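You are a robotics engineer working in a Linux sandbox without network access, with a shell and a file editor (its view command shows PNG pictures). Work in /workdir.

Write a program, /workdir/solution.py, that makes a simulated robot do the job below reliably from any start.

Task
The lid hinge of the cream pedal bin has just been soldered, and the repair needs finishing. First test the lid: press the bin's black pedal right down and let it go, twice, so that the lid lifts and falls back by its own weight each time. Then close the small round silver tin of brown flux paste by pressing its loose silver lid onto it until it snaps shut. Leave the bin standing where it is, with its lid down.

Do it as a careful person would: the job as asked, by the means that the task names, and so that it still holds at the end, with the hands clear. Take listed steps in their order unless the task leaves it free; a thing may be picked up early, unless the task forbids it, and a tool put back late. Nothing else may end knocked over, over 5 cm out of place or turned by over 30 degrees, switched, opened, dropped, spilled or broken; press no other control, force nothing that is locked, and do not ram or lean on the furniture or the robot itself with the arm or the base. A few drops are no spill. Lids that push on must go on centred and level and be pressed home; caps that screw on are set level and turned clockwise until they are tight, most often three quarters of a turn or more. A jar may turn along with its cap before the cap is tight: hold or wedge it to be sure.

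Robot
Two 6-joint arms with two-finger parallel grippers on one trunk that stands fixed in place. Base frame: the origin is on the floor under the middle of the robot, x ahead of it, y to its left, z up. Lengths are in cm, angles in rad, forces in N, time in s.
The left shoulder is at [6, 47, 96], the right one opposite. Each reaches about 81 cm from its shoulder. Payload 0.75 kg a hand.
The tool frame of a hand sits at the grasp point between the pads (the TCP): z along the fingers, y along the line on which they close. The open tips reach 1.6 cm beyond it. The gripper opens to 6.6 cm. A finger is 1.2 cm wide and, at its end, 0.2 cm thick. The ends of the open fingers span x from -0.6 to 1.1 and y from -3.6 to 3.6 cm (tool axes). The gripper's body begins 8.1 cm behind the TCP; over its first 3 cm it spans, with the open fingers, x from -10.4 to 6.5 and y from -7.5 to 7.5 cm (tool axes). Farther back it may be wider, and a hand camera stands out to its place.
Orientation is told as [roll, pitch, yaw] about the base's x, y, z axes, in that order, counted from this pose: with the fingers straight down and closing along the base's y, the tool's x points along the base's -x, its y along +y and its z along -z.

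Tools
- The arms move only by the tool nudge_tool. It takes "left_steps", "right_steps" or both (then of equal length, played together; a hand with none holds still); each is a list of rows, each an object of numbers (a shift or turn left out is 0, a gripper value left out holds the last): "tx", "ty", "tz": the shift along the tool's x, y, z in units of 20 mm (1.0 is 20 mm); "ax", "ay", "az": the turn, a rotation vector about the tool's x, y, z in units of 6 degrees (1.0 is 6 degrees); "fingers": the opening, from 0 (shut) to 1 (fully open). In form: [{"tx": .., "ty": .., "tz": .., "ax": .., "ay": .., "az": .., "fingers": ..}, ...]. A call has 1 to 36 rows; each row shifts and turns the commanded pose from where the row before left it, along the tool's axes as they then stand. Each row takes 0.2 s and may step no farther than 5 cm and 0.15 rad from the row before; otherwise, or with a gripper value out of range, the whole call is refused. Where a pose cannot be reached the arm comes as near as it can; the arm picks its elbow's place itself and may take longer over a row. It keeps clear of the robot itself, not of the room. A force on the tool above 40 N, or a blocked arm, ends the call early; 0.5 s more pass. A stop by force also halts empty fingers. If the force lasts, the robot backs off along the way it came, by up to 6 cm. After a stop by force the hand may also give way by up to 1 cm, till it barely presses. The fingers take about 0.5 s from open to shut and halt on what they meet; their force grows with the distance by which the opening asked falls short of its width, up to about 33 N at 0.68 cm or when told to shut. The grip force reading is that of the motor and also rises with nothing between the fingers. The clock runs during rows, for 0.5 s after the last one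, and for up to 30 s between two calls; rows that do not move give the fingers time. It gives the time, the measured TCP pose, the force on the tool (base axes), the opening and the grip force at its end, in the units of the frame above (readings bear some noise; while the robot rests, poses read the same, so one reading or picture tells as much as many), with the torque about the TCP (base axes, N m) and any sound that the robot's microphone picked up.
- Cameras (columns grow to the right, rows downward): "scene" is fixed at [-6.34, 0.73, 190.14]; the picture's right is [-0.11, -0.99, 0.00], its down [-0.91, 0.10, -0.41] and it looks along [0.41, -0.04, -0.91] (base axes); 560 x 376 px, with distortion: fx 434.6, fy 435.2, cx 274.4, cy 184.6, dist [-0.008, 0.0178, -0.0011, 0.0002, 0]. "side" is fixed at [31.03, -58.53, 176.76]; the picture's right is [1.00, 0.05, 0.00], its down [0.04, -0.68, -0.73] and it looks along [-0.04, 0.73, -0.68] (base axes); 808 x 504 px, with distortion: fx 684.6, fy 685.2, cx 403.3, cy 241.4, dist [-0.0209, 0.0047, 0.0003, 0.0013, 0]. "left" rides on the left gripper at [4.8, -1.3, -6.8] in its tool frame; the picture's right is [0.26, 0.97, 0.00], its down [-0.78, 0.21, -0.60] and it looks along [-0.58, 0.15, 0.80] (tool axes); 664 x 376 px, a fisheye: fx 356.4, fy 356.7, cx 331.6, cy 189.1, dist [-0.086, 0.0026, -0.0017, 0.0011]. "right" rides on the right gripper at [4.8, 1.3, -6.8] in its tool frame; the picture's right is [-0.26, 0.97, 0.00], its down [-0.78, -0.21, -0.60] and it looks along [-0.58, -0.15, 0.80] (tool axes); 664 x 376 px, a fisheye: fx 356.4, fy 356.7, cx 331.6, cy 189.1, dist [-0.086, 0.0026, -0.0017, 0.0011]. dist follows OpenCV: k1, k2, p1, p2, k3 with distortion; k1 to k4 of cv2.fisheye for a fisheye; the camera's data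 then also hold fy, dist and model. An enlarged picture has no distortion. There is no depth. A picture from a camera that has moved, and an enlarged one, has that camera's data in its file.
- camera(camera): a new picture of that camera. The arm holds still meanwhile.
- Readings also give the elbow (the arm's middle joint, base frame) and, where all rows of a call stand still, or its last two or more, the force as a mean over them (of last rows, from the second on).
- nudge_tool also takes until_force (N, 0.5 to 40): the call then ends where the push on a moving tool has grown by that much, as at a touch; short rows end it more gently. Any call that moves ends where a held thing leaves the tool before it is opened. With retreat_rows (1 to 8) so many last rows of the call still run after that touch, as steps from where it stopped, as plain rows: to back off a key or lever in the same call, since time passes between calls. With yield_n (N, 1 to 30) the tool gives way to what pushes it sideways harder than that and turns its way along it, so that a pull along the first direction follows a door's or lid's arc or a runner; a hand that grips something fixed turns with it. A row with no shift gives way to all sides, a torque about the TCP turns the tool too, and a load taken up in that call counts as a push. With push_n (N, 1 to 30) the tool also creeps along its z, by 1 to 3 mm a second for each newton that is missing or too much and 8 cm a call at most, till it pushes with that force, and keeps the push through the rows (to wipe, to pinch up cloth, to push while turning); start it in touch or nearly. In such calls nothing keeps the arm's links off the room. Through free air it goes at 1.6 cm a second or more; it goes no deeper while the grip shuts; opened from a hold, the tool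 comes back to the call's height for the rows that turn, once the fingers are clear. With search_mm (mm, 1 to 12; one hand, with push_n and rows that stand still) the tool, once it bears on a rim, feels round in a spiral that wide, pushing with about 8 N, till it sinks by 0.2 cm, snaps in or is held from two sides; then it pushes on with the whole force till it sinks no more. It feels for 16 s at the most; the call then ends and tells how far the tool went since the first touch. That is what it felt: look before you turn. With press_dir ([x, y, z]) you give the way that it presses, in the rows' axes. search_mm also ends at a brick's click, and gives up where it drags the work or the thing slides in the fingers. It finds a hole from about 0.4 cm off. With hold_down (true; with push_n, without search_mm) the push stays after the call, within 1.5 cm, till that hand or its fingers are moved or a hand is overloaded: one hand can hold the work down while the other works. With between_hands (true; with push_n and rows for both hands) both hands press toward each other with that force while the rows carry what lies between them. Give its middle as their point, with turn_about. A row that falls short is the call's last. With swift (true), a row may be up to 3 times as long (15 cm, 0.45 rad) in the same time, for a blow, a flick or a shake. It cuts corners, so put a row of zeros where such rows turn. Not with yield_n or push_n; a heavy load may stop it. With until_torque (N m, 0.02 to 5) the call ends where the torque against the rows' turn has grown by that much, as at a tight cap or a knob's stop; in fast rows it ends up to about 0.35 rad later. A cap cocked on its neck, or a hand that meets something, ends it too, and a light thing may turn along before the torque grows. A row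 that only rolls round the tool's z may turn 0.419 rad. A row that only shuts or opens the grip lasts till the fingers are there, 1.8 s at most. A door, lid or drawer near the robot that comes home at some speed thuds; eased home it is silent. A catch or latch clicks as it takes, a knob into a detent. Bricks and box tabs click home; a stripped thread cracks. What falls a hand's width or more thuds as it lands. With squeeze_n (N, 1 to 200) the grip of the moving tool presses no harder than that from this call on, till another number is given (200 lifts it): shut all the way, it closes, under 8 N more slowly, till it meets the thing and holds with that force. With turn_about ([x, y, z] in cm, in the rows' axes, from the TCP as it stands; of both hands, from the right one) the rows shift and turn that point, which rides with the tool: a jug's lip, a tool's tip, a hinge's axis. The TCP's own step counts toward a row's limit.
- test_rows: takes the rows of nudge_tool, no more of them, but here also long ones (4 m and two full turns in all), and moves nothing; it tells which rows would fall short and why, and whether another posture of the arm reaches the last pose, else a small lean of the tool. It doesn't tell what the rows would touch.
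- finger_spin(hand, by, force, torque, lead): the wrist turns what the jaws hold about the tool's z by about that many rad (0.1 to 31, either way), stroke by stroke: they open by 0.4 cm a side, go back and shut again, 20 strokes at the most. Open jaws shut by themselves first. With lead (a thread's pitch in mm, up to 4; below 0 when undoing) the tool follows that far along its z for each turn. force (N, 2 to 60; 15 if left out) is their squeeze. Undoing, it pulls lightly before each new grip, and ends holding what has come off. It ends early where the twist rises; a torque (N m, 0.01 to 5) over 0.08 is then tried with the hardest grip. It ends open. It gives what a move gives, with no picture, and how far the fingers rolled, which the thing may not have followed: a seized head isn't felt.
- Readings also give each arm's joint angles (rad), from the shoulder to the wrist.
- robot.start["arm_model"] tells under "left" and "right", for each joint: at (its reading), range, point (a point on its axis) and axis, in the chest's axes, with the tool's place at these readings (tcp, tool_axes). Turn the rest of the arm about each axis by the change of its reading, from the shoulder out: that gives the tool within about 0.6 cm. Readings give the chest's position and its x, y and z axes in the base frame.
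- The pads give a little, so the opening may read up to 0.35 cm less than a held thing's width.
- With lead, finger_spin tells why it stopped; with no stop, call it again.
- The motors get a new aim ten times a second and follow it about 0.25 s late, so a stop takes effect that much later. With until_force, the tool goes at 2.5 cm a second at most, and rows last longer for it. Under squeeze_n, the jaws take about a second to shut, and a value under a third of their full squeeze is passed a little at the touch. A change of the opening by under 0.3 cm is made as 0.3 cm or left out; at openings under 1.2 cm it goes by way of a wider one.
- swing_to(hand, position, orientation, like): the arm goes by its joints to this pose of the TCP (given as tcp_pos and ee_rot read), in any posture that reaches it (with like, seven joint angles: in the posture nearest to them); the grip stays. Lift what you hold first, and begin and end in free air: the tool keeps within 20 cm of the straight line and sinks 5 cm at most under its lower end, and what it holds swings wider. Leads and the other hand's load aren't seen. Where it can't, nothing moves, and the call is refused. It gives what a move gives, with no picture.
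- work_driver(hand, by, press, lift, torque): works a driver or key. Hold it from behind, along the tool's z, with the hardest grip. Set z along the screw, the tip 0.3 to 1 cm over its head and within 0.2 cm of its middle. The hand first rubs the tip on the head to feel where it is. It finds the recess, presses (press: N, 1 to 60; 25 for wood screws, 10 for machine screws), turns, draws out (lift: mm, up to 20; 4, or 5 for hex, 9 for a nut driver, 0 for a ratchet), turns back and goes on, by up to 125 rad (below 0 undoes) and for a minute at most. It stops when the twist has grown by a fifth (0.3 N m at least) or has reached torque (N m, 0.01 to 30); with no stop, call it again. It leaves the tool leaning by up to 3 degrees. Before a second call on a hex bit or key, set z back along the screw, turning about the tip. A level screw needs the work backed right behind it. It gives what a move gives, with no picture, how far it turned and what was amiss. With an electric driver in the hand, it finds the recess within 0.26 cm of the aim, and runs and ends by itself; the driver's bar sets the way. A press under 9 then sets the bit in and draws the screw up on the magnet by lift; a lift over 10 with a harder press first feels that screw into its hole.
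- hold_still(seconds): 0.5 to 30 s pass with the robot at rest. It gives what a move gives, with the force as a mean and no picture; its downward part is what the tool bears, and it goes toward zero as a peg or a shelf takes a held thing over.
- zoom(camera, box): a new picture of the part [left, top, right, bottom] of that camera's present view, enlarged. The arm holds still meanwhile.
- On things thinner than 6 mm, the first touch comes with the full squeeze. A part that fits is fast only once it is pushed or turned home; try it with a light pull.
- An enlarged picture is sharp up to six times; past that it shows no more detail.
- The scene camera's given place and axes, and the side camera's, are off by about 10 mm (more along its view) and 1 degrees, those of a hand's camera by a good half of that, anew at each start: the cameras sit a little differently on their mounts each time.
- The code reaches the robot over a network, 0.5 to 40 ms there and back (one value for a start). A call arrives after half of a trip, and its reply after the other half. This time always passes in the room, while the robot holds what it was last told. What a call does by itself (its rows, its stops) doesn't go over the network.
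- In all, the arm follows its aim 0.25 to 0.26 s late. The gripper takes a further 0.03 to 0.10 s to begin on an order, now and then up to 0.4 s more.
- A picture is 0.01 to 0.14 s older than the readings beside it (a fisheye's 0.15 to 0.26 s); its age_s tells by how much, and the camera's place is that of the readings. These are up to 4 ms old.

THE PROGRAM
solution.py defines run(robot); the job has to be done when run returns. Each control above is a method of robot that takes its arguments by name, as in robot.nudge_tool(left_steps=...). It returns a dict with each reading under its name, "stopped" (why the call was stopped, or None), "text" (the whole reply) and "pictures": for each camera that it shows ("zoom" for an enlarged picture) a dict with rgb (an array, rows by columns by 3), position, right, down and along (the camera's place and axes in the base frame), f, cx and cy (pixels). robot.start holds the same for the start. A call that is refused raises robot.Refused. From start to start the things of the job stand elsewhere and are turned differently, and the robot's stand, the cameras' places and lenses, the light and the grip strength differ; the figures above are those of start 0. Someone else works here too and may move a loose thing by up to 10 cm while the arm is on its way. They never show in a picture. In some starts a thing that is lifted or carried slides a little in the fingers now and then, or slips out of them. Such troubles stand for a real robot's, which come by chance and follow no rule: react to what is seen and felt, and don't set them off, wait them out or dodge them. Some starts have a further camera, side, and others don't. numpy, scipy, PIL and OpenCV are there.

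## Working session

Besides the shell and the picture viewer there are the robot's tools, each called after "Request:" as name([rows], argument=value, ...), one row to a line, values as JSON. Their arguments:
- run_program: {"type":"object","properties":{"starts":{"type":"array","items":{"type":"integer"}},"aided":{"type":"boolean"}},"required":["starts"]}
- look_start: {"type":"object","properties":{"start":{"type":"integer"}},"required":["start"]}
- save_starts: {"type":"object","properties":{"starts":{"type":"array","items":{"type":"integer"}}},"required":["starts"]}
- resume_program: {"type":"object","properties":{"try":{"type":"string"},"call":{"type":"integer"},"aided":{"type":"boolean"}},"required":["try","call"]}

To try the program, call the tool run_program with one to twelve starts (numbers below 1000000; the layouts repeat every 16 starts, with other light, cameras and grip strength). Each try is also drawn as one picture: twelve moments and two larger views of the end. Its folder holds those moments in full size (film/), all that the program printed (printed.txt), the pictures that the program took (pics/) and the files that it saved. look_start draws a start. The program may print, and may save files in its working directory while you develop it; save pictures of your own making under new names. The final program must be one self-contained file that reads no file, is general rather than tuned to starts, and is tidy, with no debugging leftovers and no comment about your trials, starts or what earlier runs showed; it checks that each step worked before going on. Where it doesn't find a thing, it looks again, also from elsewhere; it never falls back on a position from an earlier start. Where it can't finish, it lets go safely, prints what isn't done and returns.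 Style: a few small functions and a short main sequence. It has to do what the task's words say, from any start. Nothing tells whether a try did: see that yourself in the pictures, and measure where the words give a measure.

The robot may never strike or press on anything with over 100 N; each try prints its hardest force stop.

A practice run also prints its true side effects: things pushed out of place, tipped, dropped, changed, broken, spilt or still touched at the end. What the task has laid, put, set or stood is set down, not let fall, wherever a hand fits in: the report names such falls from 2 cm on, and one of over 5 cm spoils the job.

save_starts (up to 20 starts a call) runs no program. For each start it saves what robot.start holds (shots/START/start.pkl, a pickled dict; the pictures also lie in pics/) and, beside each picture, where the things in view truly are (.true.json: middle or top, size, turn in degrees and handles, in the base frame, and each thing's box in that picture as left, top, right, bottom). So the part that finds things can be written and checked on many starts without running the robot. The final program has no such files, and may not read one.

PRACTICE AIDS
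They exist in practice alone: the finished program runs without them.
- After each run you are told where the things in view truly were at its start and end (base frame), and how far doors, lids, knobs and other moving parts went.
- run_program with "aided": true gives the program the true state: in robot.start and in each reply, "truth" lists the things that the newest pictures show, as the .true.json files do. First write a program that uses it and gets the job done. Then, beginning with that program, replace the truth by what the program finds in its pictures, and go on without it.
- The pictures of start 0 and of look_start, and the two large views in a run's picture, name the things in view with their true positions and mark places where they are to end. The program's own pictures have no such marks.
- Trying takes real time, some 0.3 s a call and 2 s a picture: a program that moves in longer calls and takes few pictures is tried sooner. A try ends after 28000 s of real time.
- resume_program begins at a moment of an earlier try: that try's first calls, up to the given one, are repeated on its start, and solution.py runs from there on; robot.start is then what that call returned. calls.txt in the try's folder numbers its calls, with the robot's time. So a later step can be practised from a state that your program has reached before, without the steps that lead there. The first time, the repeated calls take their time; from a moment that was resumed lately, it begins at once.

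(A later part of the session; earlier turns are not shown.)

View /workdir/dev/m0.png

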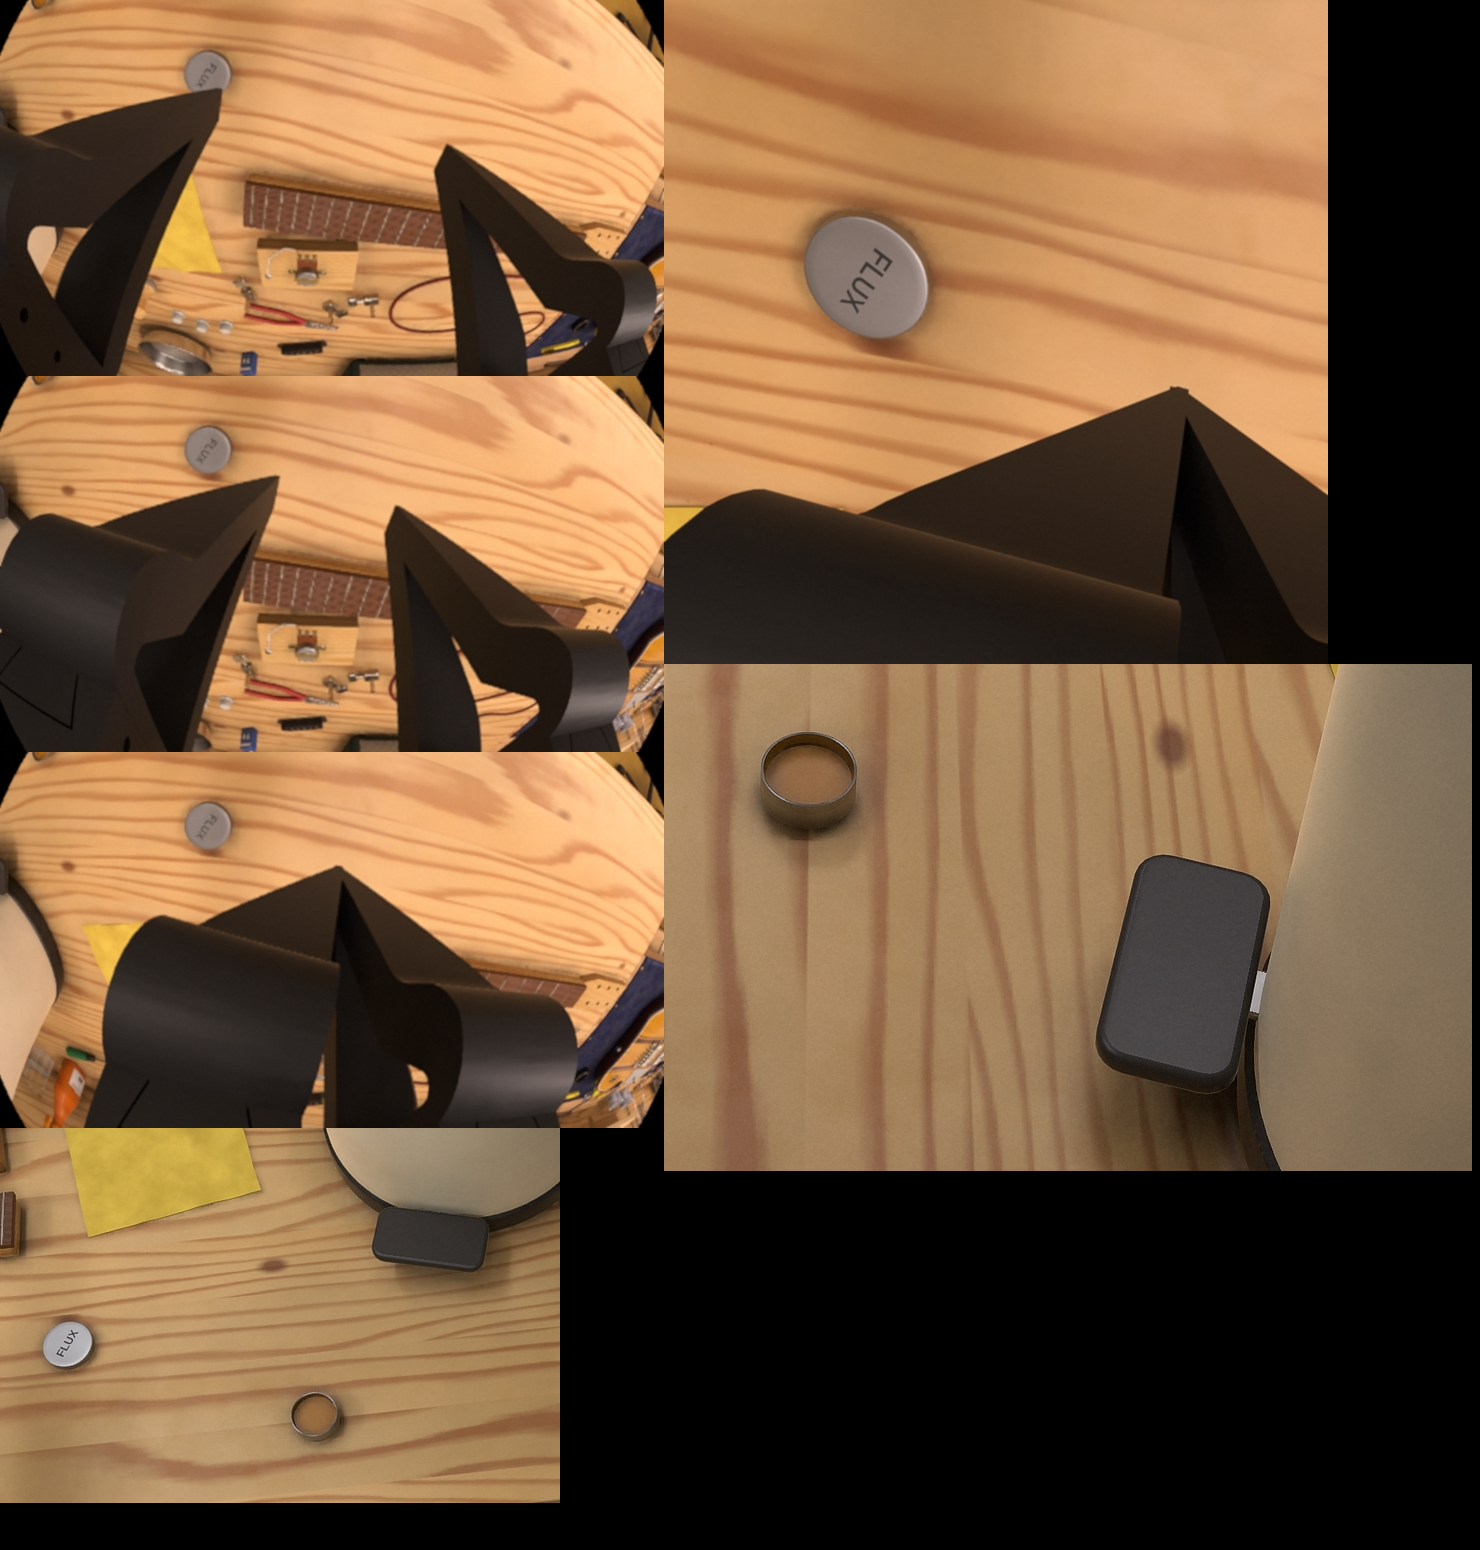

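```bash
cd /workdir && cat > dev/lib.py <<'E'
import numpy as np, pickle
from scipy.spatial.transform import Rotation as Rot
R0=np.diag([-1.,1,-1])
np.set_printoptions(precision=2,suppress=True,linewidth=200)
LOG=[]
def truth(r,name):
    for t in r.get('truth',[]):
        if t['name']==name: return t
def rpy(roll=0,pitch=0,yaw=0): return Rot.from_euler('xyz',[roll,pitch,yaw]).as_matrix()@R0
class Arm:
    def __init__(s,robot,side):
        s.robot,s.side=robot,side; s.r=robot.start
    def get(s,k): return np.array(s.r[f'{s.side}_{k}'])
    @property
    def p(s): return s.get('tcp_pos')
    @property
    def R(s): return rpy(*s.get('ee_rot'))
    @property
    def F(s): return s.get('ft_force')
    def rows(s,rows,**kw):
        s.r=s.robot.nudge_tool(**{s.side+'_steps':rows},**kw); LOG.append(('move',s.r)); return s.r
    def shift(s,d,R=None,step=2.5,extra=[],**kw):
        R1=s.R; w=np.zeros(3) if R is None else Rot.from_matrix(R1.T@R).as_rotvec()
        d=np.array(d,float)
        n=int(np.clip(np.ceil(max(np.linalg.norm(d)/step,np.linalg.norm(w)/0.1)),1,36-len(extra)))
        rows=[]
        for i in range(n):
            t=(R1@Rot.from_rotvec(w*i/n).as_matrix()).T@d/n/2
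            rows.append(dict(zip(('tx','ty','tz','ax','ay','az'),map(float,[*t,*np.degrees(w/n)/6]))))
        return s.rows(rows+extra,**kw)
    def goto(s,p,R=None,**kw): return s.shift(np.array(p)-s.p,R,**kw)
    def grip(s,f,**kw): return s.rows([{'fingers':f}],**kw)
    def pic(s,tag,cam=None,box=None):
        cam=cam or s.side
        r=s.robot.camera(camera=cam) if box is None else s.robot.zoom(camera=cam,box=[int(b) for b in box])
        p=r['pictures'][cam if box is None else 'zoom']
        LOG.append(('pic',dict(tag=tag,cam=cam,pic=p,state=s.r,truth=r.get('truth'))))
        return p,r
def project(c,P):
    d=np.asarray(P,float)-c['position']; x,y,z=d@c['right'],d@c['down'],d@c['along']
    k=c.get('dist')
    if c.get('model')=='fisheye':
        r=np.hypot(x,y)+1e-9; t=np.arctan2(r,z); g=t*(1+k[0]*t**2+k[1]*t**4+k[2]*t**6+k[3]*t**8)/r; u,v=x*g,y*g
    else:
        u,v=x/z,y/z
        if k is not None:
            r2=u*u+v*v; g=1+k[0]*r2+k[1]*r2**2+k[4]*r2**3
            u,v=u*g+2*k[2]*u*v+k[3]*(r2+2*u*u),v*g+k[2]*(r2+2*v*v)+2*k[3]*u*v
    return np.stack([c['f']*u+c['cx'],c.get('fy',c['f'])*v+c['cy']],-1)
def save(): pickle.dump(LOG,open('log.pkl','wb'))
E
cat > solution.py <<'E'
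import sys; sys.path.insert(0,'/workdir/dev')
from lib import *
def run(robot):
    a=Arm(robot,'right')
    ped=truth(robot.start,'pedal'); c=np.array(ped['handles'][0]); n=c-ped['pivot']; n[2]=0; n/=np.linalg.norm(n)
    sh=np.array([6,-47,0])-c; sh[2]=0; sh/=np.linalg.norm(sh)
    lean=n+sh*0.8
    R=rpy(0,-np.radians(48),np.arctan2(-lean[1],-lean[0]))
    def show(t):
        p=truth(a.r,'pedal'); l=truth(a.r,'pedal bin lid'); b=truth(a.r,'pedal bin')
        print(t,a.r['time'],'tip',a.p+1.6*a.R[:,2],np.degrees(a.get('ee_rot')),'F',a.F,p and p['now'],l and l['now'],b and (b['centre'],b['tilt']),a.r['stopped'],[ (k,v) for k,v in a.r.items() if 'sound' in k or 'hear' in k])
    a.grip(0)
    tcp=c+n*0.4-1.6*R[:,2]
    a.goto(tcp+n*12+[0,0,14],R); show('pre')
    a.pic('pre')
    a.goto(tcp+n*3+[0,0,4],R); show('pre')
    a.pic('pre')
    a.goto(tcp+[0,0,2],R); show('above')
    a.pic('above'); a.pic('above','side')
    for i in range(22):
        a.shift([0,0,-0.4]); show('down')
        if a.F[2]>30 or a.r['stopped']: break
    a.pic('down'); a.pic('down','scene'); a.pic('down','side')
    a.shift([0,0,9],step=3); show('up'); print(a.r['text'])
    for i in range(3):
        a.shift([0,0,0]); show('wait')
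    a.goto(tcp+[0,0,2],R); show('above')
    a.shift([0,0,-10],step=0.4,until_force=25); show('uf'); print(a.r['text'])
    a.shift([0,0,0]); show('wait')
    a.shift([0,0,9],step=3); show('up')
    save()
E
```

```text
(no output)
```

Request:
run_program(starts=[7], aided=true)

```text
start 7: the program ran to its end; ended at 36 s after 41 calls; force stops 0; side effects: none; picture: runs/003_start7/film.png
truly, at the start (base frame, cm): pedal middle [45.5, -3.1, 94.0], turned to -0.0 degrees (shut 0.0, open 6.0); flux tin middle [46.1, 16.8, 90.8], turned 60.0 degrees; flux tin lid middle [41.0, 28.0, 90.4], turned -90.0 degrees; yellow polishing cloth middle [60.3, 20.7, 90.2], its own corners [[51.3, 26.6, 90.2], [54.2, 11.5, 90.3], [69.0, 15.3, 90.4], [66.3, 29.9, 90.3]], 97% lying open; white jig wire middle [59.9, 36.3, 92.0], turned to 12.0 degrees (shut -8.0, open 22.0); potentiometer wiring jig middle [61.5, 40.0, 91.6], turned -81.0 degrees; spare machine head middle [68.6, 33.0, 91.7], turned -150.0 degrees; loose guitar neck middle [52.4, 61.5, 91.2], turned -89.0 degrees; pedal bin middle [60.0, -7.0, 107.3], turned -105.0 degrees; felt wax dauber middle [73.0, 18.0, 93.1], turned -90.0 degrees; pedal bin lid middle [59.9, -7.0, 126.4], turned to -0.0 degrees (shut 0.0, open 94.0)
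truly, at the end (base frame, cm): pedal middle [45.5, -3.1, 94.0], turned to -0.0 degrees (shut 0.0, open 6.0); flux tin middle [46.1, 16.8, 90.8], turned 60.0 degrees; pedal bin middle [60.0, -7.0, 107.3], turned -105.0 degrees; flux tin lid middle [41.0, 28.0, 90.4], turned -90.0 degrees; yellow polishing cloth middle [60.3, 20.7, 90.2], its own corners [[51.3, 26.6, 90.2], [54.2, 11.5, 90.3], [69.0, 15.3, 90.4], [66.3, 29.9, 90.3]], 97% lying open; white jig wire middle [59.9, 36.3, 92.0], turned to 12.0 degrees (shut -8.0, open 22.0); felt wax dauber middle [73.0, 18.0, 93.1], turned -90.0 degrees; potentiometer wiring jig middle [61.5, 40.0, 91.6], turned -81.0 degrees; small orange screwdriver middle [75.5, -19.3, 90.8], turned 7.0 degrees; spare machine head middle [68.6, 33.0, 91.7], turned -150.0 degrees; loose guitar neck middle [52.4, 61.5, 91.2], turned -89.0 degrees; green screwdriver middle [85.3, 4.0, 91.1], turned -82.0 degrees; spare control knob middle [80.0, 22.0, 90.8], turned -90.0 degrees; spring clamp middle [74.2, -32.1, 91.3], turned -90.0 degrees
truly, parts that move: pedal turns from 0 (shut) to 6 (open) degrees: -0 at the start, -0 to 6.5 on the way, -0 at the end; white jig wire turns from -8 (shut) to 22 (open) degrees: 12 at the start, 12 to 12 on the way, 12 at the end; pedal bin lid turns from 0 (shut) to 94 (open) degrees: -0 at the start, -0 to 24.6 on the way, -0 at the end
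4.68 -2.6  93.82] [ -2.58 -46.29  15.13] F [-3.4 -0.2 -8.7] 1.7 None ([60.0, -7.0, 107.3], 0) None []
time: 25.5
left_tcp_pos: [33.62, 24.88, 110.2]
left_ee_rot: [0.007, 0.007, -0.002]
left_ft_force: [-1.4, 0.4, 0.6]
left_moment: [-0.02, 0.05, -0.03]
left_finger_gap: 6.61
left_finger_force: 0.0
left_joint angles: [0.675, -0.003, 0.0, 1.435, -0.002, 1.719, 0.674]
left_elbow: [10.6, 43.31, 126.0]
right_tcp_pos: [43.55, -2.83, 94.92]
right_ee_rot: [-0.045, -0.808, 0.264]
right_ft_force: [-3.4, -0.2, -8.7]
right_moment: [0.2, -0.13, 0.31]
right_finger_gap: 0.0
right_finger_force: 26.1
right_joint angles: [1.056, 0.496, 0.0, 1.445, -0.857, 0.806, 1.302]
right_elbow: [15.58, -30.0, 119.59]
right joints allow a turn about the tool's z of: [1.745, -4.363]
chest position: [-0.02, -0.01, 96.0]
chest axes: [[1.0, 0.0, 0.0001], [0.0, 1.0, 0.0], [-0.0001, 0.0, 1.0]]
wait 26.2 tip [44.73 -2.59 94.37] [ -2.29 -46.58  14.78] F [-6.1 -3.8 -4.3] 0.5 5.7 ([60.0, -7.0, 107.3], 0) None []
wait 26.9 tip [45.03 -2.82 94.67] [ -2.01 -46.81  14.21] F [-2.3 -3.2 -5.2] -0.0 -0.0 ([60.0, -7.0, 107.3], 0) None [('heard', 'thud')]
wait 27.7 tip [45.05 -2.8  94.7 ] [ -1.89 -46.93  14.21] F [-2.4 -1.5 -5. ] -0.0 -0.0 ([60.0, -7.0, 107.3], 0) None []
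above 28.4 tip [45.07 -2.87 96.04] [ -0.69 -47.73  13.18] F [ 7.8 13.6 -3.5] -0.0 -0.0 ([60.0, -7.0, 107.3], 0) None []
uf 33.9 tip [45.53 -1.95 91.75] [  4.41 -52.2    9.68] F [ 1.2  7.1 21.3] 6.5 None ([60.0, -7.0, 107.3], 0) None [('heard', 'click')]
time: 33.9
left_tcp_pos: [33.62, 24.88, 110.2]
left_ee_rot: [0.007, 0.007, -0.002]
left_ft_force: [0.8, 1.0, 0.0]
left_moment: [-0.02, 0.0, -0.04]
left_finger_gap: 6.61
left_finger_force: 0.1
left_joint angles: [0.675, -0.003, 0.0, 1.435, -0.002, 1.719, 0.674]
left_elbow: [10.6, 43.31, 126.0]
right_tcp_pos: [44.31, -2.28, 92.73]
right_ee_rot: [0.077, -0.911, 0.169]
right_ft_force: [1.2, 7.1, 21.3]
right_moment: [-0.21, -0.1, -0.35]
right_finger_gap: 0.0
right_finger_force: 26.0
right_joint angles: [1.054, 0.524, 0.0, 1.534, -1.11, 0.677, 1.613]
right_elbow: [15.99, -29.49, 119.0]
right joints allow a turn about the tool's z of: [1.396, -4.538]
chest position: [-0.04, -0.01, 96.0]
chest axes: [[1.0, 0.0, 0.0003], [0.0, 1.0, 0.0], [-0.0003, 0.0, 1.0]]
heard: click
wait 34.7 tip [45.53 -1.95 91.75] [  4.18 -52.31   9.91] F [ 1.3  5.6 21.2] 6.5 None ([60.0, -7.0, 107.3], 0) None []
up 35.8 tip [45.37 -2.29 94.75] [ -1.2  -47.5   13.64] F [-0.9  0.  -8. ] -0.0 None ([60.0, -7.0, 107.3], 0) None []
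```

```bash
cd /workdir && grep tip runs/003_start7/printed.txt; ls runs/003_start7/pics runs/003_start7/film
```

```text
pre 5.5 tip [ 33.15  -0.14 107.76] [ -1.89 -47.5   13.92] F [ -3.4 -16.   -4.1] -0.0 -0.0 ([60.0, -7.0, 107.3], 0) None []
pre 7.2 tip [41.95 -1.46 99.08] [  1.2  -48.41  11.92] F [0.  2.1 5.5] -0.0 -0.0 ([60.0, -7.0, 107.3], 0) None []
above 8.2 tip [44.79 -2.92 96.59] [  0.06 -48.3   12.49] F [0.9 2.7 6. ] -0.0 -0.0 ([60.0, -7.0, 107.3], 0) None []
down 9.0 tip [44.86 -2.87 96.21] [  0.   -48.19  12.72] F [0.8 2.8 5.7] -0.0 -0.0 ([60.0, -7.0, 107.3], 0) None []
down 9.7 tip [44.87 -2.98 95.8 ] [  0.   -48.19  12.61] F [0.7 2.9 6.2] -0.0 -0.0 ([60.0, -7.0, 107.3], 0) None []
down 10.4 tip [44.9  -3.04 95.39] [  0.   -48.3   12.72] F [0.3 2.6 6.5] -0.0 -0.0 ([60.0, -7.0, 107.3], 0) None []
down 11.2 tip [44.93 -3.02 95.02] [  0.   -48.3   12.72] F [0.6 3.3 6.3] -0.0 -0.0 ([60.0, -7.0, 107.3], 0) None []
down 11.9 tip [44.93 -3.06 94.68] [  0.11 -48.3   12.43] F [1.3 2.3 6.1] 0.0 -0.0 ([60.0, -7.0, 107.3], 0) None []
down 12.6 tip [45.06 -3.01 94.7 ] [  0.   -48.87  12.83] F [2.4 6.9 8.2] 0.0 -0.0 ([60.0, -7.0, 107.3], 0) None []
down 13.4 tip [45.11 -2.96 94.7 ] [  0.4  -49.27  12.49] F [ 3.3  7.  11. ] 0.0 -0.0 ([60.0, -7.0, 107.3], 0) None []
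down 14.1 tip [45.15 -2.87 94.7 ] [  0.8  -49.62  12.26] F [ 1.2  4.5 12.4] 0.0 -0.0 ([60.0, -7.0, 107.3], 0) None []
down 14.8 tip [45.21 -2.79 94.69] [  1.09 -50.08  12.2 ] F [ 0.7  4.3 13.8] 0.0 -0.0 ([60.0, -7.0, 107.3], 0) None []
down 15.5 tip [45.27 -2.76 94.69] [  1.38 -50.42  11.8 ] F [ 2.8  5.3 16.7] 0.0 0.0 ([60.0, -7.0, 107.3], 0) None []
down 16.3 tip [45.29 -2.74 94.64] [  1.6  -50.71  11.92] F [ 2.   5.5 17.3] 0.1 1.5 ([60.0, -7.0, 107.3], 0) None []
down 17.0 tip [45.29 -2.66 94.46] [  1.89 -50.88  11.69] F [ 2.   5.6 18.1] 0.5 5.6 ([60.0, -7.0, 107.3], 0) None []
down 17.7 tip [45.31 -2.69 94.13] [  2.01 -50.94  11.57] F [ 2.8  5.1 18.6] 1.3 13.1 ([60.0, -7.0, 107.3], 0) None []
down 18.4 tip [45.28 -2.68 93.64] [  1.89 -50.88  11.57] F [ 2.   5.7 17.7] 2.3 24.6 ([60.0, -7.0, 107.3], 0) None []
down 19.2 tip [45.24 -2.7  92.91] [  1.6  -50.59  11.8 ] F [ 2.8  5.9 16.7] 3.9 None ([60.0, -7.0, 107.3], 0) None []
down 19.9 tip [45.14 -2.74 92.  ] [  1.09 -49.96  12.09] F [ 1.6  4.9 12.3] 5.9 None ([60.0, -7.0, 107.3], 0) None [('heard', 'click')]
down 20.6 tip [45.11 -2.72 91.71] [  1.43 -50.19  11.92] F [ 2.   5.1 15. ] 6.5 None ([60.0, -7.0, 107.3], 0) None []
down 21.4 tip [45.14 -2.63 91.71] [  1.6  -50.48  11.92] F [ 0.7  5.1 16.9] 6.5 None ([60.0, -7.0, 107.3], 0) None []
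down 22.1 tip [45.18 -2.49 91.7 ] [  2.18 -50.88  11.46] F [ 0.4  6.  18.3] 6.5 None ([60.0, -7.0, 107.3], 0) None []
down 22.8 tip [45.23 -2.39 91.71] [  2.41 -51.28  11.63] F [ 1.3  8.2 20.8] 6.5 None ([60.0, -7.0, 107.3], 0) None []
down 23.5 tip [45.25 -2.35 91.72] [  2.86 -51.62  11.23] F [ 0.2  4.  22.8] 6.5 None ([60.0, -7.0, 107.3], 0) None []
down 24.3 tip [45.3  -2.29 91.72] [  3.21 -51.91  11.  ] F [-0.2  5.3 24.8] 6.5 None ([60.0, -7.0, 107.3], 0) None []
up 25.5 tip [44.68 -2.6  93.82] [ -2.58 -46.29  15.13] F [-3.4 -0.2 -8.7] 1.7 None ([60.0, -7.0, 107.3], 0) None []
wait 26.2 tip [44.73 -2.59 94.37] [ -2.29 -46.58  14.78] F [-6.1 -3.8 -4.3] 0.5 5.7 ([60.0, -7.0, 107.3], 0) None []
wait 26.9 tip [45.03 -2.82 94.67] [ -2.01 -46.81  14.21] F [-2.3 -3.2 -5.2] -0.0 -0.0 ([60.0, -7.0, 107.3], 0) None [('heard', 'thud')]
wait 27.7 tip [45.05 -2.8  94.7 ] [ -1.89 -46.93  14.21] F [-2.4 -1.5 -5. ] -0.0 -0.0 ([60.0, -7.0, 107.3], 0) None []
above 28.4 tip [45.07 -2.87 96.04] [ -0.69 -47.73  13.18] F [ 7.8 13.6 -3.5] -0.0 -0.0 ([60.0, -7.0, 107.3], 0) None []
uf 33.9 tip [45.53 -1.95 91.75] [  4.41 -52.2    9.68] F [ 1.2  7.1 21.3] 6.5 None ([60.0, -7.0, 107.3], 0) None [('heard', 'click')]
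wait 34.7 tip [45.53 -1.95 91.75] [  4.18 -52.31   9.91] F [ 1.3  5.6 21.2] 6.5 None ([60.0, -7.0, 107.3], 0) None []
up 35.8 tip [45.37 -2.29 94.75] [ -1.2  -47.5   13.64] F [-0.9  0.  -8. ] -0.0 None ([60.0, -7.0, 107.3], 0) None []
runs/003_start7/film:
00_0s.png
01_6s.png
02_6s.png
03_11s.png
04_16s.png
05_16s.png
06_21s.png
07_21s.png
08_24s.png
09_34s.png
10_34s.png
11_36s.png

runs/003_start7/pics:
000_left.json
000_left.png
000_right.json
000_right.png
000_scene.json
000_scene.png
000_side.json
000_side.png
004_right.json
004_right.png
006_right.json
006_right.png
008_right.json
008_right.png
009_side.json
009_side.png
035_right.json
035_right.png
036_scene.json
036_scene.png
037_side.json
037_side.png
```

View /workdir/runs/003_start7/film.png

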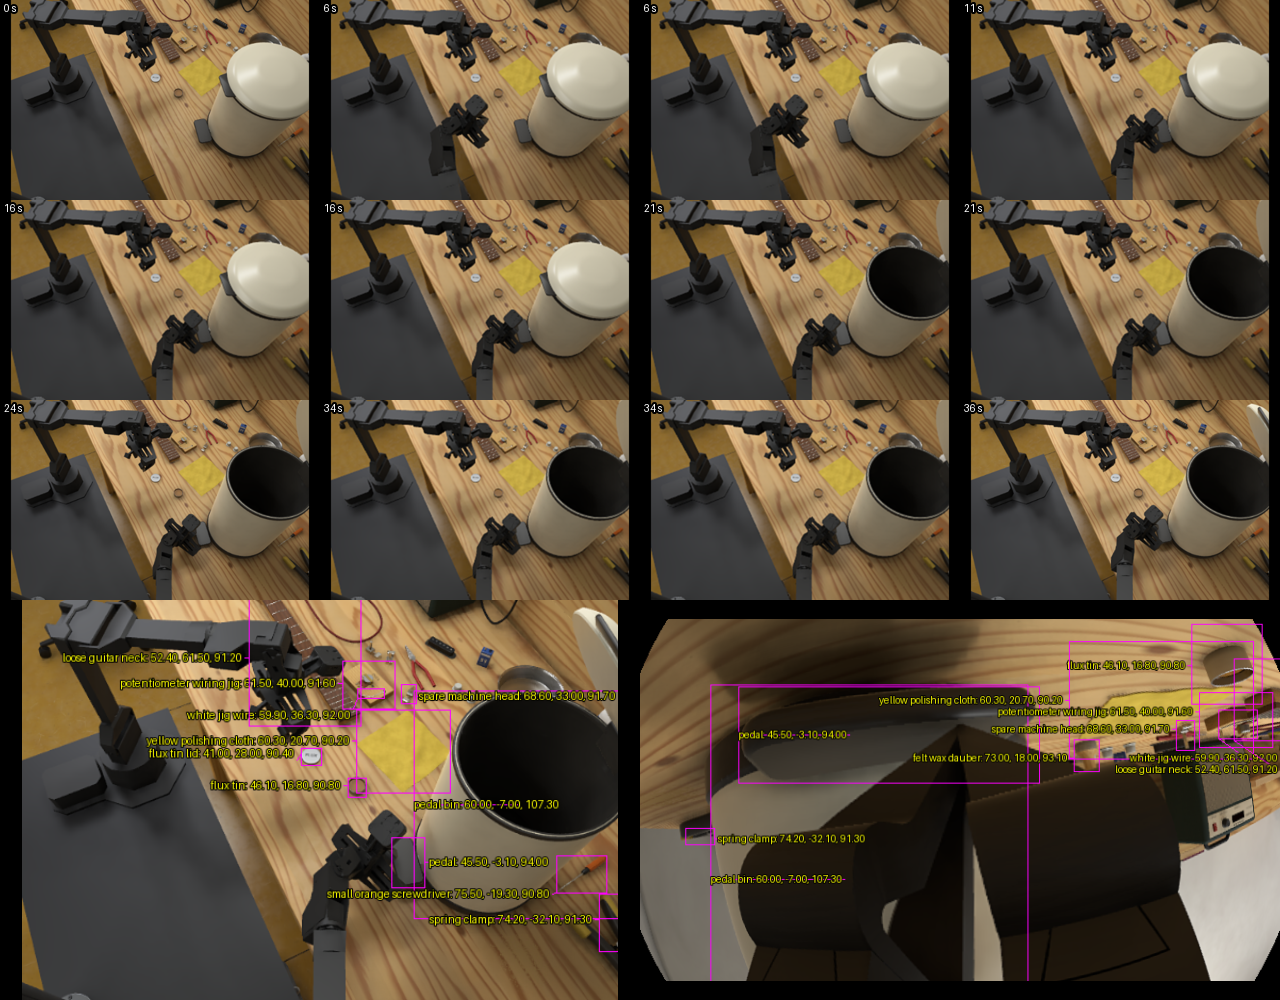

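```bash
cd /workdir && cat > solution.py <<'E'
import sys; sys.path.insert(0,'/workdir/dev')
from lib import *
def run(robot):
    try: go(robot)
    finally: save()
def go(robot):
    a=Arm(robot,'left')
    lid=np.array(truth(robot.start,'flux tin lid')['centre']); tin=np.array(truth(robot.start,'flux tin')['centre'])
    def show(t):
        l=truth(a.r,'flux tin lid'); b=truth(a.r,'flux tin')
        print(t,a.r['time'],'tip',a.p+1.6*a.R[:,2],np.degrees(a.get('ee_rot')),'F',a.F,a.get('finger_gap'),a.get('finger_force'),l and (l['centre'],l['tilt']),b and (b['centre'],b['tilt']),a.r['stopped'],a.r.get('heard'))
    def outer(tag,P):
        for cam in ('scene','side'):
            u,v=project(robot.start['pictures'][cam],P); a.pic(tag,cam,[u-46,v-31,u+46,v+31] if cam=='scene' else [u-67,v-42,u+67,v+42])
    R=rpy()
    box=[220,0,450,230]
    a.goto(lid+[0,0,12],R); show('hi'); a.pic('hi')
    a.goto(lid+[-5,0,10],R); show('hi'); a.pic('hi')
    a.goto(lid+[0,-5,10],R); show('hi'); a.pic('hi')
    a.goto(lid+[0,0,7],R); show('mid'); a.pic('mid')
    a.goto(lid+[0,0,3.5],R); show('lo'); a.pic('lo'); a.pic('lo',box=box)
    for i in range(12):
        a.shift([0,0,-.3]); show('down')
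        if a.F[2]>14: break
    a.pic('touch',box=box); outer('touch',lid)
    a.shift([0,0,.4]); show('ease')
    a.grip(0); show('grip')
    a.pic('grip',box=box)
    a.shift([0,0,3.5]); show('lift')
    a.pic('lift',box=box); outer('lift',lid+[0,0,3])
    for z in (3,2.5,2.1,1.8,1.6):
        l=np.array(truth(a.r,'flux tin lid')['centre']); tin=np.array(truth(a.r,'flux tin')['centre'])
        a.shift(tin+[0,0,z]-l); show('align')
        if z in (2.5,1.6): a.pic('align',box=box); a.pic('align')
    outer('align',tin)
    for i in range(14):
        a.shift([0,0,-.2]); show('down')
        if a.F[2]>32 or a.r['stopped']: break
    a.pic('pressed',box=box); outer('pressed',tin)
    a.shift([0,0,.6]); show('ease')
    a.grip(1); show('open')
    a.shift([0,0,4]); show('up')
    a.pic('end',box=box); outer('end',tin)
E
```

```text
(no output)
```

Request:
run_program(starts=[0], aided=true)

```text
start 0: the program ran to its end; ended at 34 s after 65 calls; force stops 0; side effects: none; picture: runs/004_start0/film.png
truly, at the start (base frame, cm): pedal middle [45.5, 1.9, 94.0], turned to -0.0 degrees (shut 0.0, open 6.0); flux tin middle [32.0, 12.7, 90.8], turned -109.0 degrees; flux tin lid middle [41.0, 33.0, 90.4], turned -90.0 degrees; white jig wire middle [59.9, 41.3, 92.0], turned to 12.0 degrees (shut -8.0, open 22.0); potentiometer wiring jig middle [61.5, 45.0, 91.6], turned -81.0 degrees; loose guitar neck middle [52.4, 66.5, 91.2], turned -89.0 degrees; yellow polishing cloth middle [60.3, 25.7, 90.2], its own corners [[51.3, 31.6, 90.2], [54.2, 16.5, 90.3], [69.0, 20.3, 90.4], [66.3, 34.9, 90.3]], 97% lying open; spare machine head middle [68.6, 38.0, 91.7], turned -150.0 degrees; spare machine head middle [67.9, 53.5, 91.7], turned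 -70.0 degrees; spare machine head middle [70.7, 50.3, 91.7], turned 50.0 degrees; red pliers handle middle [74.1, 44.5, 90.5], turned to -0.0 degrees (shut 0.0, open 32.0); red pliers middle [75.7, 45.0, 90.5], turned -98.0 degrees
truly, at the end (base frame, cm): pedal middle [45.5, 1.9, 94.0], turned to -0.0 degrees (shut 0.0, open 6.0); flux tin middle [32.2, 12.4, 90.8], turned -107.0 degrees; flux tin lid middle [32.2, 12.4, 91.6], turned -83.0 degrees; yellow polishing cloth middle [60.3, 25.7, 90.2], its own corners [[51.3, 31.6, 90.2], [54.2, 16.5, 90.3], [69.0, 20.3, 90.4], [66.3, 34.9, 90.3]], 97% lying open; pedal bin middle [60.0, -2.0, 107.3], turned -105.0 degrees; white jig wire middle [59.9, 41.3, 92.0], turned to 12.0 degrees (shut -8.0, open 22.0); felt wax dauber middle [73.0, 23.0, 93.1], turned -90.0 degrees; potentiometer wiring jig middle [61.5, 45.0, 91.6], turned -81.0 degrees; spare machine head middle [68.6, 38.0, 91.7], turned -150.0 degrees
truly, parts that move: pedal turns from 0 (shut) to 6 (open) degrees: -0 at the start, -0 to -0 on the way, -0 at the end; white jig wire turns from -8 (shut) to 22 (open) degrees: 12 at the start, 12 to 12 on the way, 12 at the end; red pliers handle turns from 0 (shut) to 32 (open) degrees: -0 at the start, -0 to -0 on the way, -0 at the end; pedal bin lid turns from 0 (shut) to 94 (open) degrees: -0 at the start, -0 to -0 on the way, -0 at the end
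 [ 0.11 -0.11  0.  ] F [-4.   4.3  2.5] 4.22 33.2 ([31.9, 12.8, 92.4], 2) ([32.0, 12.7, 90.8], 0) None None
down 22.3 tip [32.03 12.8  91.77] [ 0.   -0.17  0.  ] F [-0.8  0.3  4.9] 4.22 32.7 ([32.0, 12.7, 92.3], 1) ([32.0, 12.7, 90.8], 0) None None
down 23.1 tip [32.08 12.75 91.66] [-0.23 -0.29  0.  ] F [ 1.4 -3.1  6.7] 4.22 32.7 ([32.1, 12.6, 92.2], 1) ([32.0, 12.7, 90.8], 0) None None
down 23.8 tip [32.08 12.72 91.43] [-0.23 -0.4   0.  ] F [ 1.6 -2.2  6. ] 4.22 33.4 ([32.1, 12.6, 92.0], 1) ([32.0, 12.7, 90.8], 0) None None
down 24.6 tip [32.06 12.79 91.28] [-0.23 -0.4   0.  ] F [ 1.8 -2.6  6.3] 4.22 33.0 ([32.1, 12.6, 91.8], 1) ([32.1, 12.6, 90.8], 0) None None
down 25.3 tip [32.12 12.75 91.16] [-0.29 -0.4   0.  ] F [ 1.1 -2.6  7.8] 4.22 32.6 ([32.1, 12.6, 91.7], 1) ([32.1, 12.6, 90.9], 0) None None
down 26.0 tip [32.15 12.75 91.11] [-0.29 -0.52  0.11] F [ 3.5 -5.1 11.1] 4.22 32.4 ([32.1, 12.6, 91.7], 1) ([32.1, 12.6, 90.8], 1) None None
down 26.7 tip [32.14 12.73 91.01] [-0.4  -0.63  0.  ] F [ 4.6 -5.6 14.9] 4.22 33.4 ([32.1, 12.6, 91.6], 1) ([32.1, 12.6, 90.8], 1) None snap
down 27.4 tip [32.18 12.71 91.  ] [-0.52 -0.63  0.  ] F [ 3.  -5.3 16.4] 4.22 32.8 ([32.1, 12.5, 91.6], 1) ([32.1, 12.6, 90.8], 0) None None
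down 28.1 tip [32.22 12.67 90.94] [-0.69 -0.8   0.  ] F [ 3.8 -6.3 18.4] 4.22 33.3 ([32.2, 12.5, 91.5], 0) ([32.2, 12.5, 90.8], 0) None None
down 28.9 tip [32.26 12.61 90.83] [-0.92 -0.92 -0.11] F [ 5.7 -9.1 18.8] 4.25 33.3 ([32.2, 12.5, 91.5], 0) ([32.2, 12.5, 90.8], 0) None None
down 29.6 tip [32.3  12.61 90.73] [-1.03 -1.09 -0.11] F [ 6.  -6.5 19.4] 4.22 32.8 ([32.2, 12.5, 91.5], 0) ([32.2, 12.5, 90.8], 0) None None
down 30.3 tip [32.32 12.59 90.68] [-1.09 -1.2  -0.11] F [ 2.9 -4.4 19.4] 4.22 32.4 ([32.2, 12.4, 91.5], 0) ([32.2, 12.4, 90.8], 0) None None
down 31.0 tip [32.36 12.56 90.62] [-1.32 -1.32 -0.11] F [ 1.9 -4.3 20. ] 4.22 32.0 ([32.2, 12.4, 91.5], 0) ([32.2, 12.4, 90.8], 0) None None
down 31.7 tip [32.36 12.56 90.43] [-1.38 -1.43 -0.11] F [ 2.7 -4.1 19.3] 4.2 31.6 ([32.3, 12.4, 91.6], 0) ([32.3, 12.4, 90.8], 0) None None
ease 32.5 tip [32.33 12.6  90.38] [-1.2  -1.26 -0.11] F [-4.   4.3  7.4] 4.18 30.9 ([32.3, 12.4, 91.6], 0) ([32.3, 12.4, 90.8], 0) None None
open 33.4 tip [32.28 12.64 90.07] [-0.86 -0.97 -0.11] F [ 2.3 -3.3  8.4] 6.51 0.1 ([32.2, 12.4, 91.6], 0) ([32.2, 12.4, 90.8], 0) None None
up 34.3 tip [31.93 13.06 91.84] [ 1.49  0.8  -0.17] F [-1.1  1.8 -9.1] 6.58 0.0 ([32.2, 12.4, 91.6], 0) ([32.2, 12.4, 90.8], 0) None None
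```

```bash
cd /workdir && grep tip runs/004_start0/printed.txt | head -26; cat > dev/mont.py <<'E'
import sys,cv2,numpy as np,glob
def mont(ims,out,cols=3,w=500,labels=None):
    rs=[]
    for i,im in enumerate(ims):
        im=cv2.resize(im,(w,int(round(w*im.shape[0]/im.shape[1]))),interpolation=cv2.INTER_AREA)
        if im.ndim==2: im=cv2.cvtColor(im,cv2.COLOR_GRAY2BGR)
        if labels: cv2.putText(im,str(labels[i]),(4,16),0,.5,(0,255,0),1,cv2.LINE_AA)
        rs.append(im)
    rows=[]
    for i in range(0,len(rs),cols):
        r=rs[i:i+cols];h=max(x.shape[0] for x in r);o=np.zeros((h,w*cols,3),np.uint8)
        for j,x in enumerate(r): o[:x.shape[0],j*w:(j+1)*w]=x
        rows.append(o)
    cv2.imwrite(out,np.vstack(rows))
if __name__=='__main__':
    fs=sys.argv[3:]
    mont([cv2.imread(f) for f in fs],'/workdir/dev/m0.png',int(sys.argv[1]),int(sys.argv[2]),[f.replace('runs/','').replace('/pics','')[-40:] for f in fs])
E
python3 dev/mont.py 4 380 runs/004_start0/pics/*zoom.png
```

```text
hi 1.8 tip [ 40.67  33.24 100.81] [0.29 0.29 0.  ] F [-12.    5.8  -4.5] 6.6 0.1 ([41.0, 33.0, 90.4], 0) ([32.0, 12.7, 90.8], 0) None None
hi 2.9 tip [36.62 32.7  98.29] [0.52 0.8  0.  ] F [13.  -5.3  3.5] 6.6 0.1 ([41.0, 33.0, 90.4], 0) ([32.0, 12.7, 90.8], 0) None None
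hi 4.0 tip [40.54 28.34 99.51] [-0.52 -1.2   0.  ] F [-12.3   7.9  -6.2] 6.6 0.0 ([41.0, 33.0, 90.4], 0) ([32.0, 12.7, 90.8], 0) None None
mid 5.1 tip [41.3  32.63 95.83] [0. 0. 0.] F [ 7.1 -4.8  5. ] 6.6 0.0 ([41.0, 33.0, 90.4], 0) ([32.0, 12.7, 90.8], 0) None None
lo 6.1 tip [40.98 32.97 92.76] [-0.29 -0.4   0.23] F [ 2.5 -1.1  6.4] 6.6 0.0 ([41.0, 33.0, 90.4], 0) ([32.0, 12.7, 90.8], 0) None None
down 6.8 tip [40.94 33.   92.36] [-0.29 -0.4   0.23] F [ 2.3 -2.1  7.1] 6.6 0.1 ([41.0, 33.0, 90.4], 0) ([32.0, 12.7, 90.8], 0) None None
down 7.5 tip [41.   33.   92.14] [-0.29 -0.4   0.23] F [ 2.8 -1.9  7.6] 6.6 0.0 ([41.0, 33.0, 90.4], 0) ([32.0, 12.7, 90.8], 0) None None
down 8.2 tip [41.04 32.96 91.77] [-0.29 -0.4   0.23] F [ 1.9 -1.3  6.4] 6.6 0.0 ([41.0, 33.0, 90.4], 0) ([32.0, 12.7, 90.8], 0) None None
down 8.9 tip [41.06 32.95 91.49] [-0.29 -0.4   0.23] F [ 2.7 -1.6  5.9] 6.6 0.0 ([41.0, 33.0, 90.4], 0) ([32.0, 12.7, 90.8], 0) None None
down 9.7 tip [40.95 32.99 91.2 ] [-0.29 -0.4   0.23] F [ 1.8 -1.5  7.6] 6.6 0.0 ([41.0, 33.0, 90.4], 0) ([32.0, 12.7, 90.8], 0) None None
down 10.4 tip [41.01 32.97 90.94] [-0.29 -0.4   0.23] F [ 2.9 -0.8  6.6] 6.6 0.0 ([41.0, 33.0, 90.4], 0) ([32.0, 12.7, 90.8], 0) None None
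down 11.1 tip [41.   33.   90.59] [-0.4  -0.52  0.17] F [ 3.3 -1.7  6.1] 6.6 0.0 ([41.0, 33.0, 90.4], 0) ([32.0, 12.7, 90.8], 0) None None
down 11.8 tip [41.02 32.97 90.25] [-0.29 -0.4   0.17] F [ 2.8 -1.5  6.7] 6.6 0.1 ([41.0, 33.0, 90.4], 0) ([32.0, 12.7, 90.8], 0) None None
down 12.5 tip [41.04 32.97 90.14] [-0.4  -0.52 -0.11] F [ 1.  -0.9 12.5] 6.58 0.0 ([41.0, 33.0, 90.4], 0) ([32.0, 12.7, 90.8], 0) None None
down 13.2 tip [41.07 32.97 90.13] [-0.52 -0.63 -0.23] F [ 5.4 -1.5 18.7] 6.56 0.0 ([41.0, 33.0, 90.4], 0) ([32.0, 12.7, 90.8], 0) None None
ease 14.0 tip [41.06 32.97 90.13] [-0.52 -0.63 -0.23] F [-0.6  0.3 10.3] 6.56 0.0 ([41.0, 33.0, 90.4], 0) ([32.0, 12.7, 90.8], 0) None None
grip 15.4 tip [40.99 32.81 90.12] [-0.74 -0.52  0.11] F [-6.6  1.3  4.7] 4.22 33.3 ([41.0, 32.8, 90.6], 1) ([32.0, 12.7, 90.8], 0) None None
lift 16.3 tip [40.57 33.08 91.87] [0.46 1.66 0.  ] F [-0.5 -0.2 -9.1] 4.22 33.3 ([40.6, 33.1, 92.3], 4) ([32.0, 12.7, 90.8], 0) None None
align 18.7 tip [32.28 12.84 94.49] [0.17 0.   0.  ] F [-9.  12.8 -3. ] 4.22 32.8 ([32.3, 12.7, 95.0], 2) ([32.0, 12.7, 90.8], 0) None None
align 19.4 tip [32.24 12.52 93.33] [-0.23 -0.29  0.  ] F [ 2.8 -2.8  7. ] 4.22 33.1 ([32.2, 12.4, 93.9], 1) ([32.0, 12.7, 90.8], 0) None None
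align 20.1 tip [31.95 12.89 92.12] [ 0.   -0.17  0.  ] F [ 3.1 -4.5  5.6] 4.22 33.1 ([31.9, 12.7, 92.7], 1) ([32.0, 12.7, 90.8], 0) None None
align 20.9 tip [31.95 12.9  92.  ] [ 0.   -0.17  0.  ] F [-1.6  1.5  4.2] 4.22 32.7 ([31.9, 12.7, 92.5], 2) ([32.0, 12.7, 90.8], 0) None None
align 21.6 tip [31.97 12.89 91.88] [ 0.11 -0.11  0.  ] F [-4.   4.3  2.5] 4.22 33.2 ([31.9, 12.8, 92.4], 2) ([32.0, 12.7, 90.8], 0) None None
down 22.3 tip [32.03 12.8  91.77] [ 0.   -0.17  0.  ] F [-0.8  0.3  4.9] 4.22 32.7 ([32.0, 12.7, 92.3], 1) ([32.0, 12.7, 90.8], 0) None None
down 23.1 tip [32.08 12.75 91.66] [-0.23 -0.29  0.  ] F [ 1.4 -3.1  6.7] 4.22 32.7 ([32.1, 12.6, 92.2], 1) ([32.0, 12.7, 90.8], 0) None None
down 23.8 tip [32.08 12.72 91.43] [-0.23 -0.4   0.  ] F [ 1.6 -2.2  6. ] 4.22 33.4 ([32.1, 12.6, 92.0], 1) ([32.0, 12.7, 90.8], 0) None None
```

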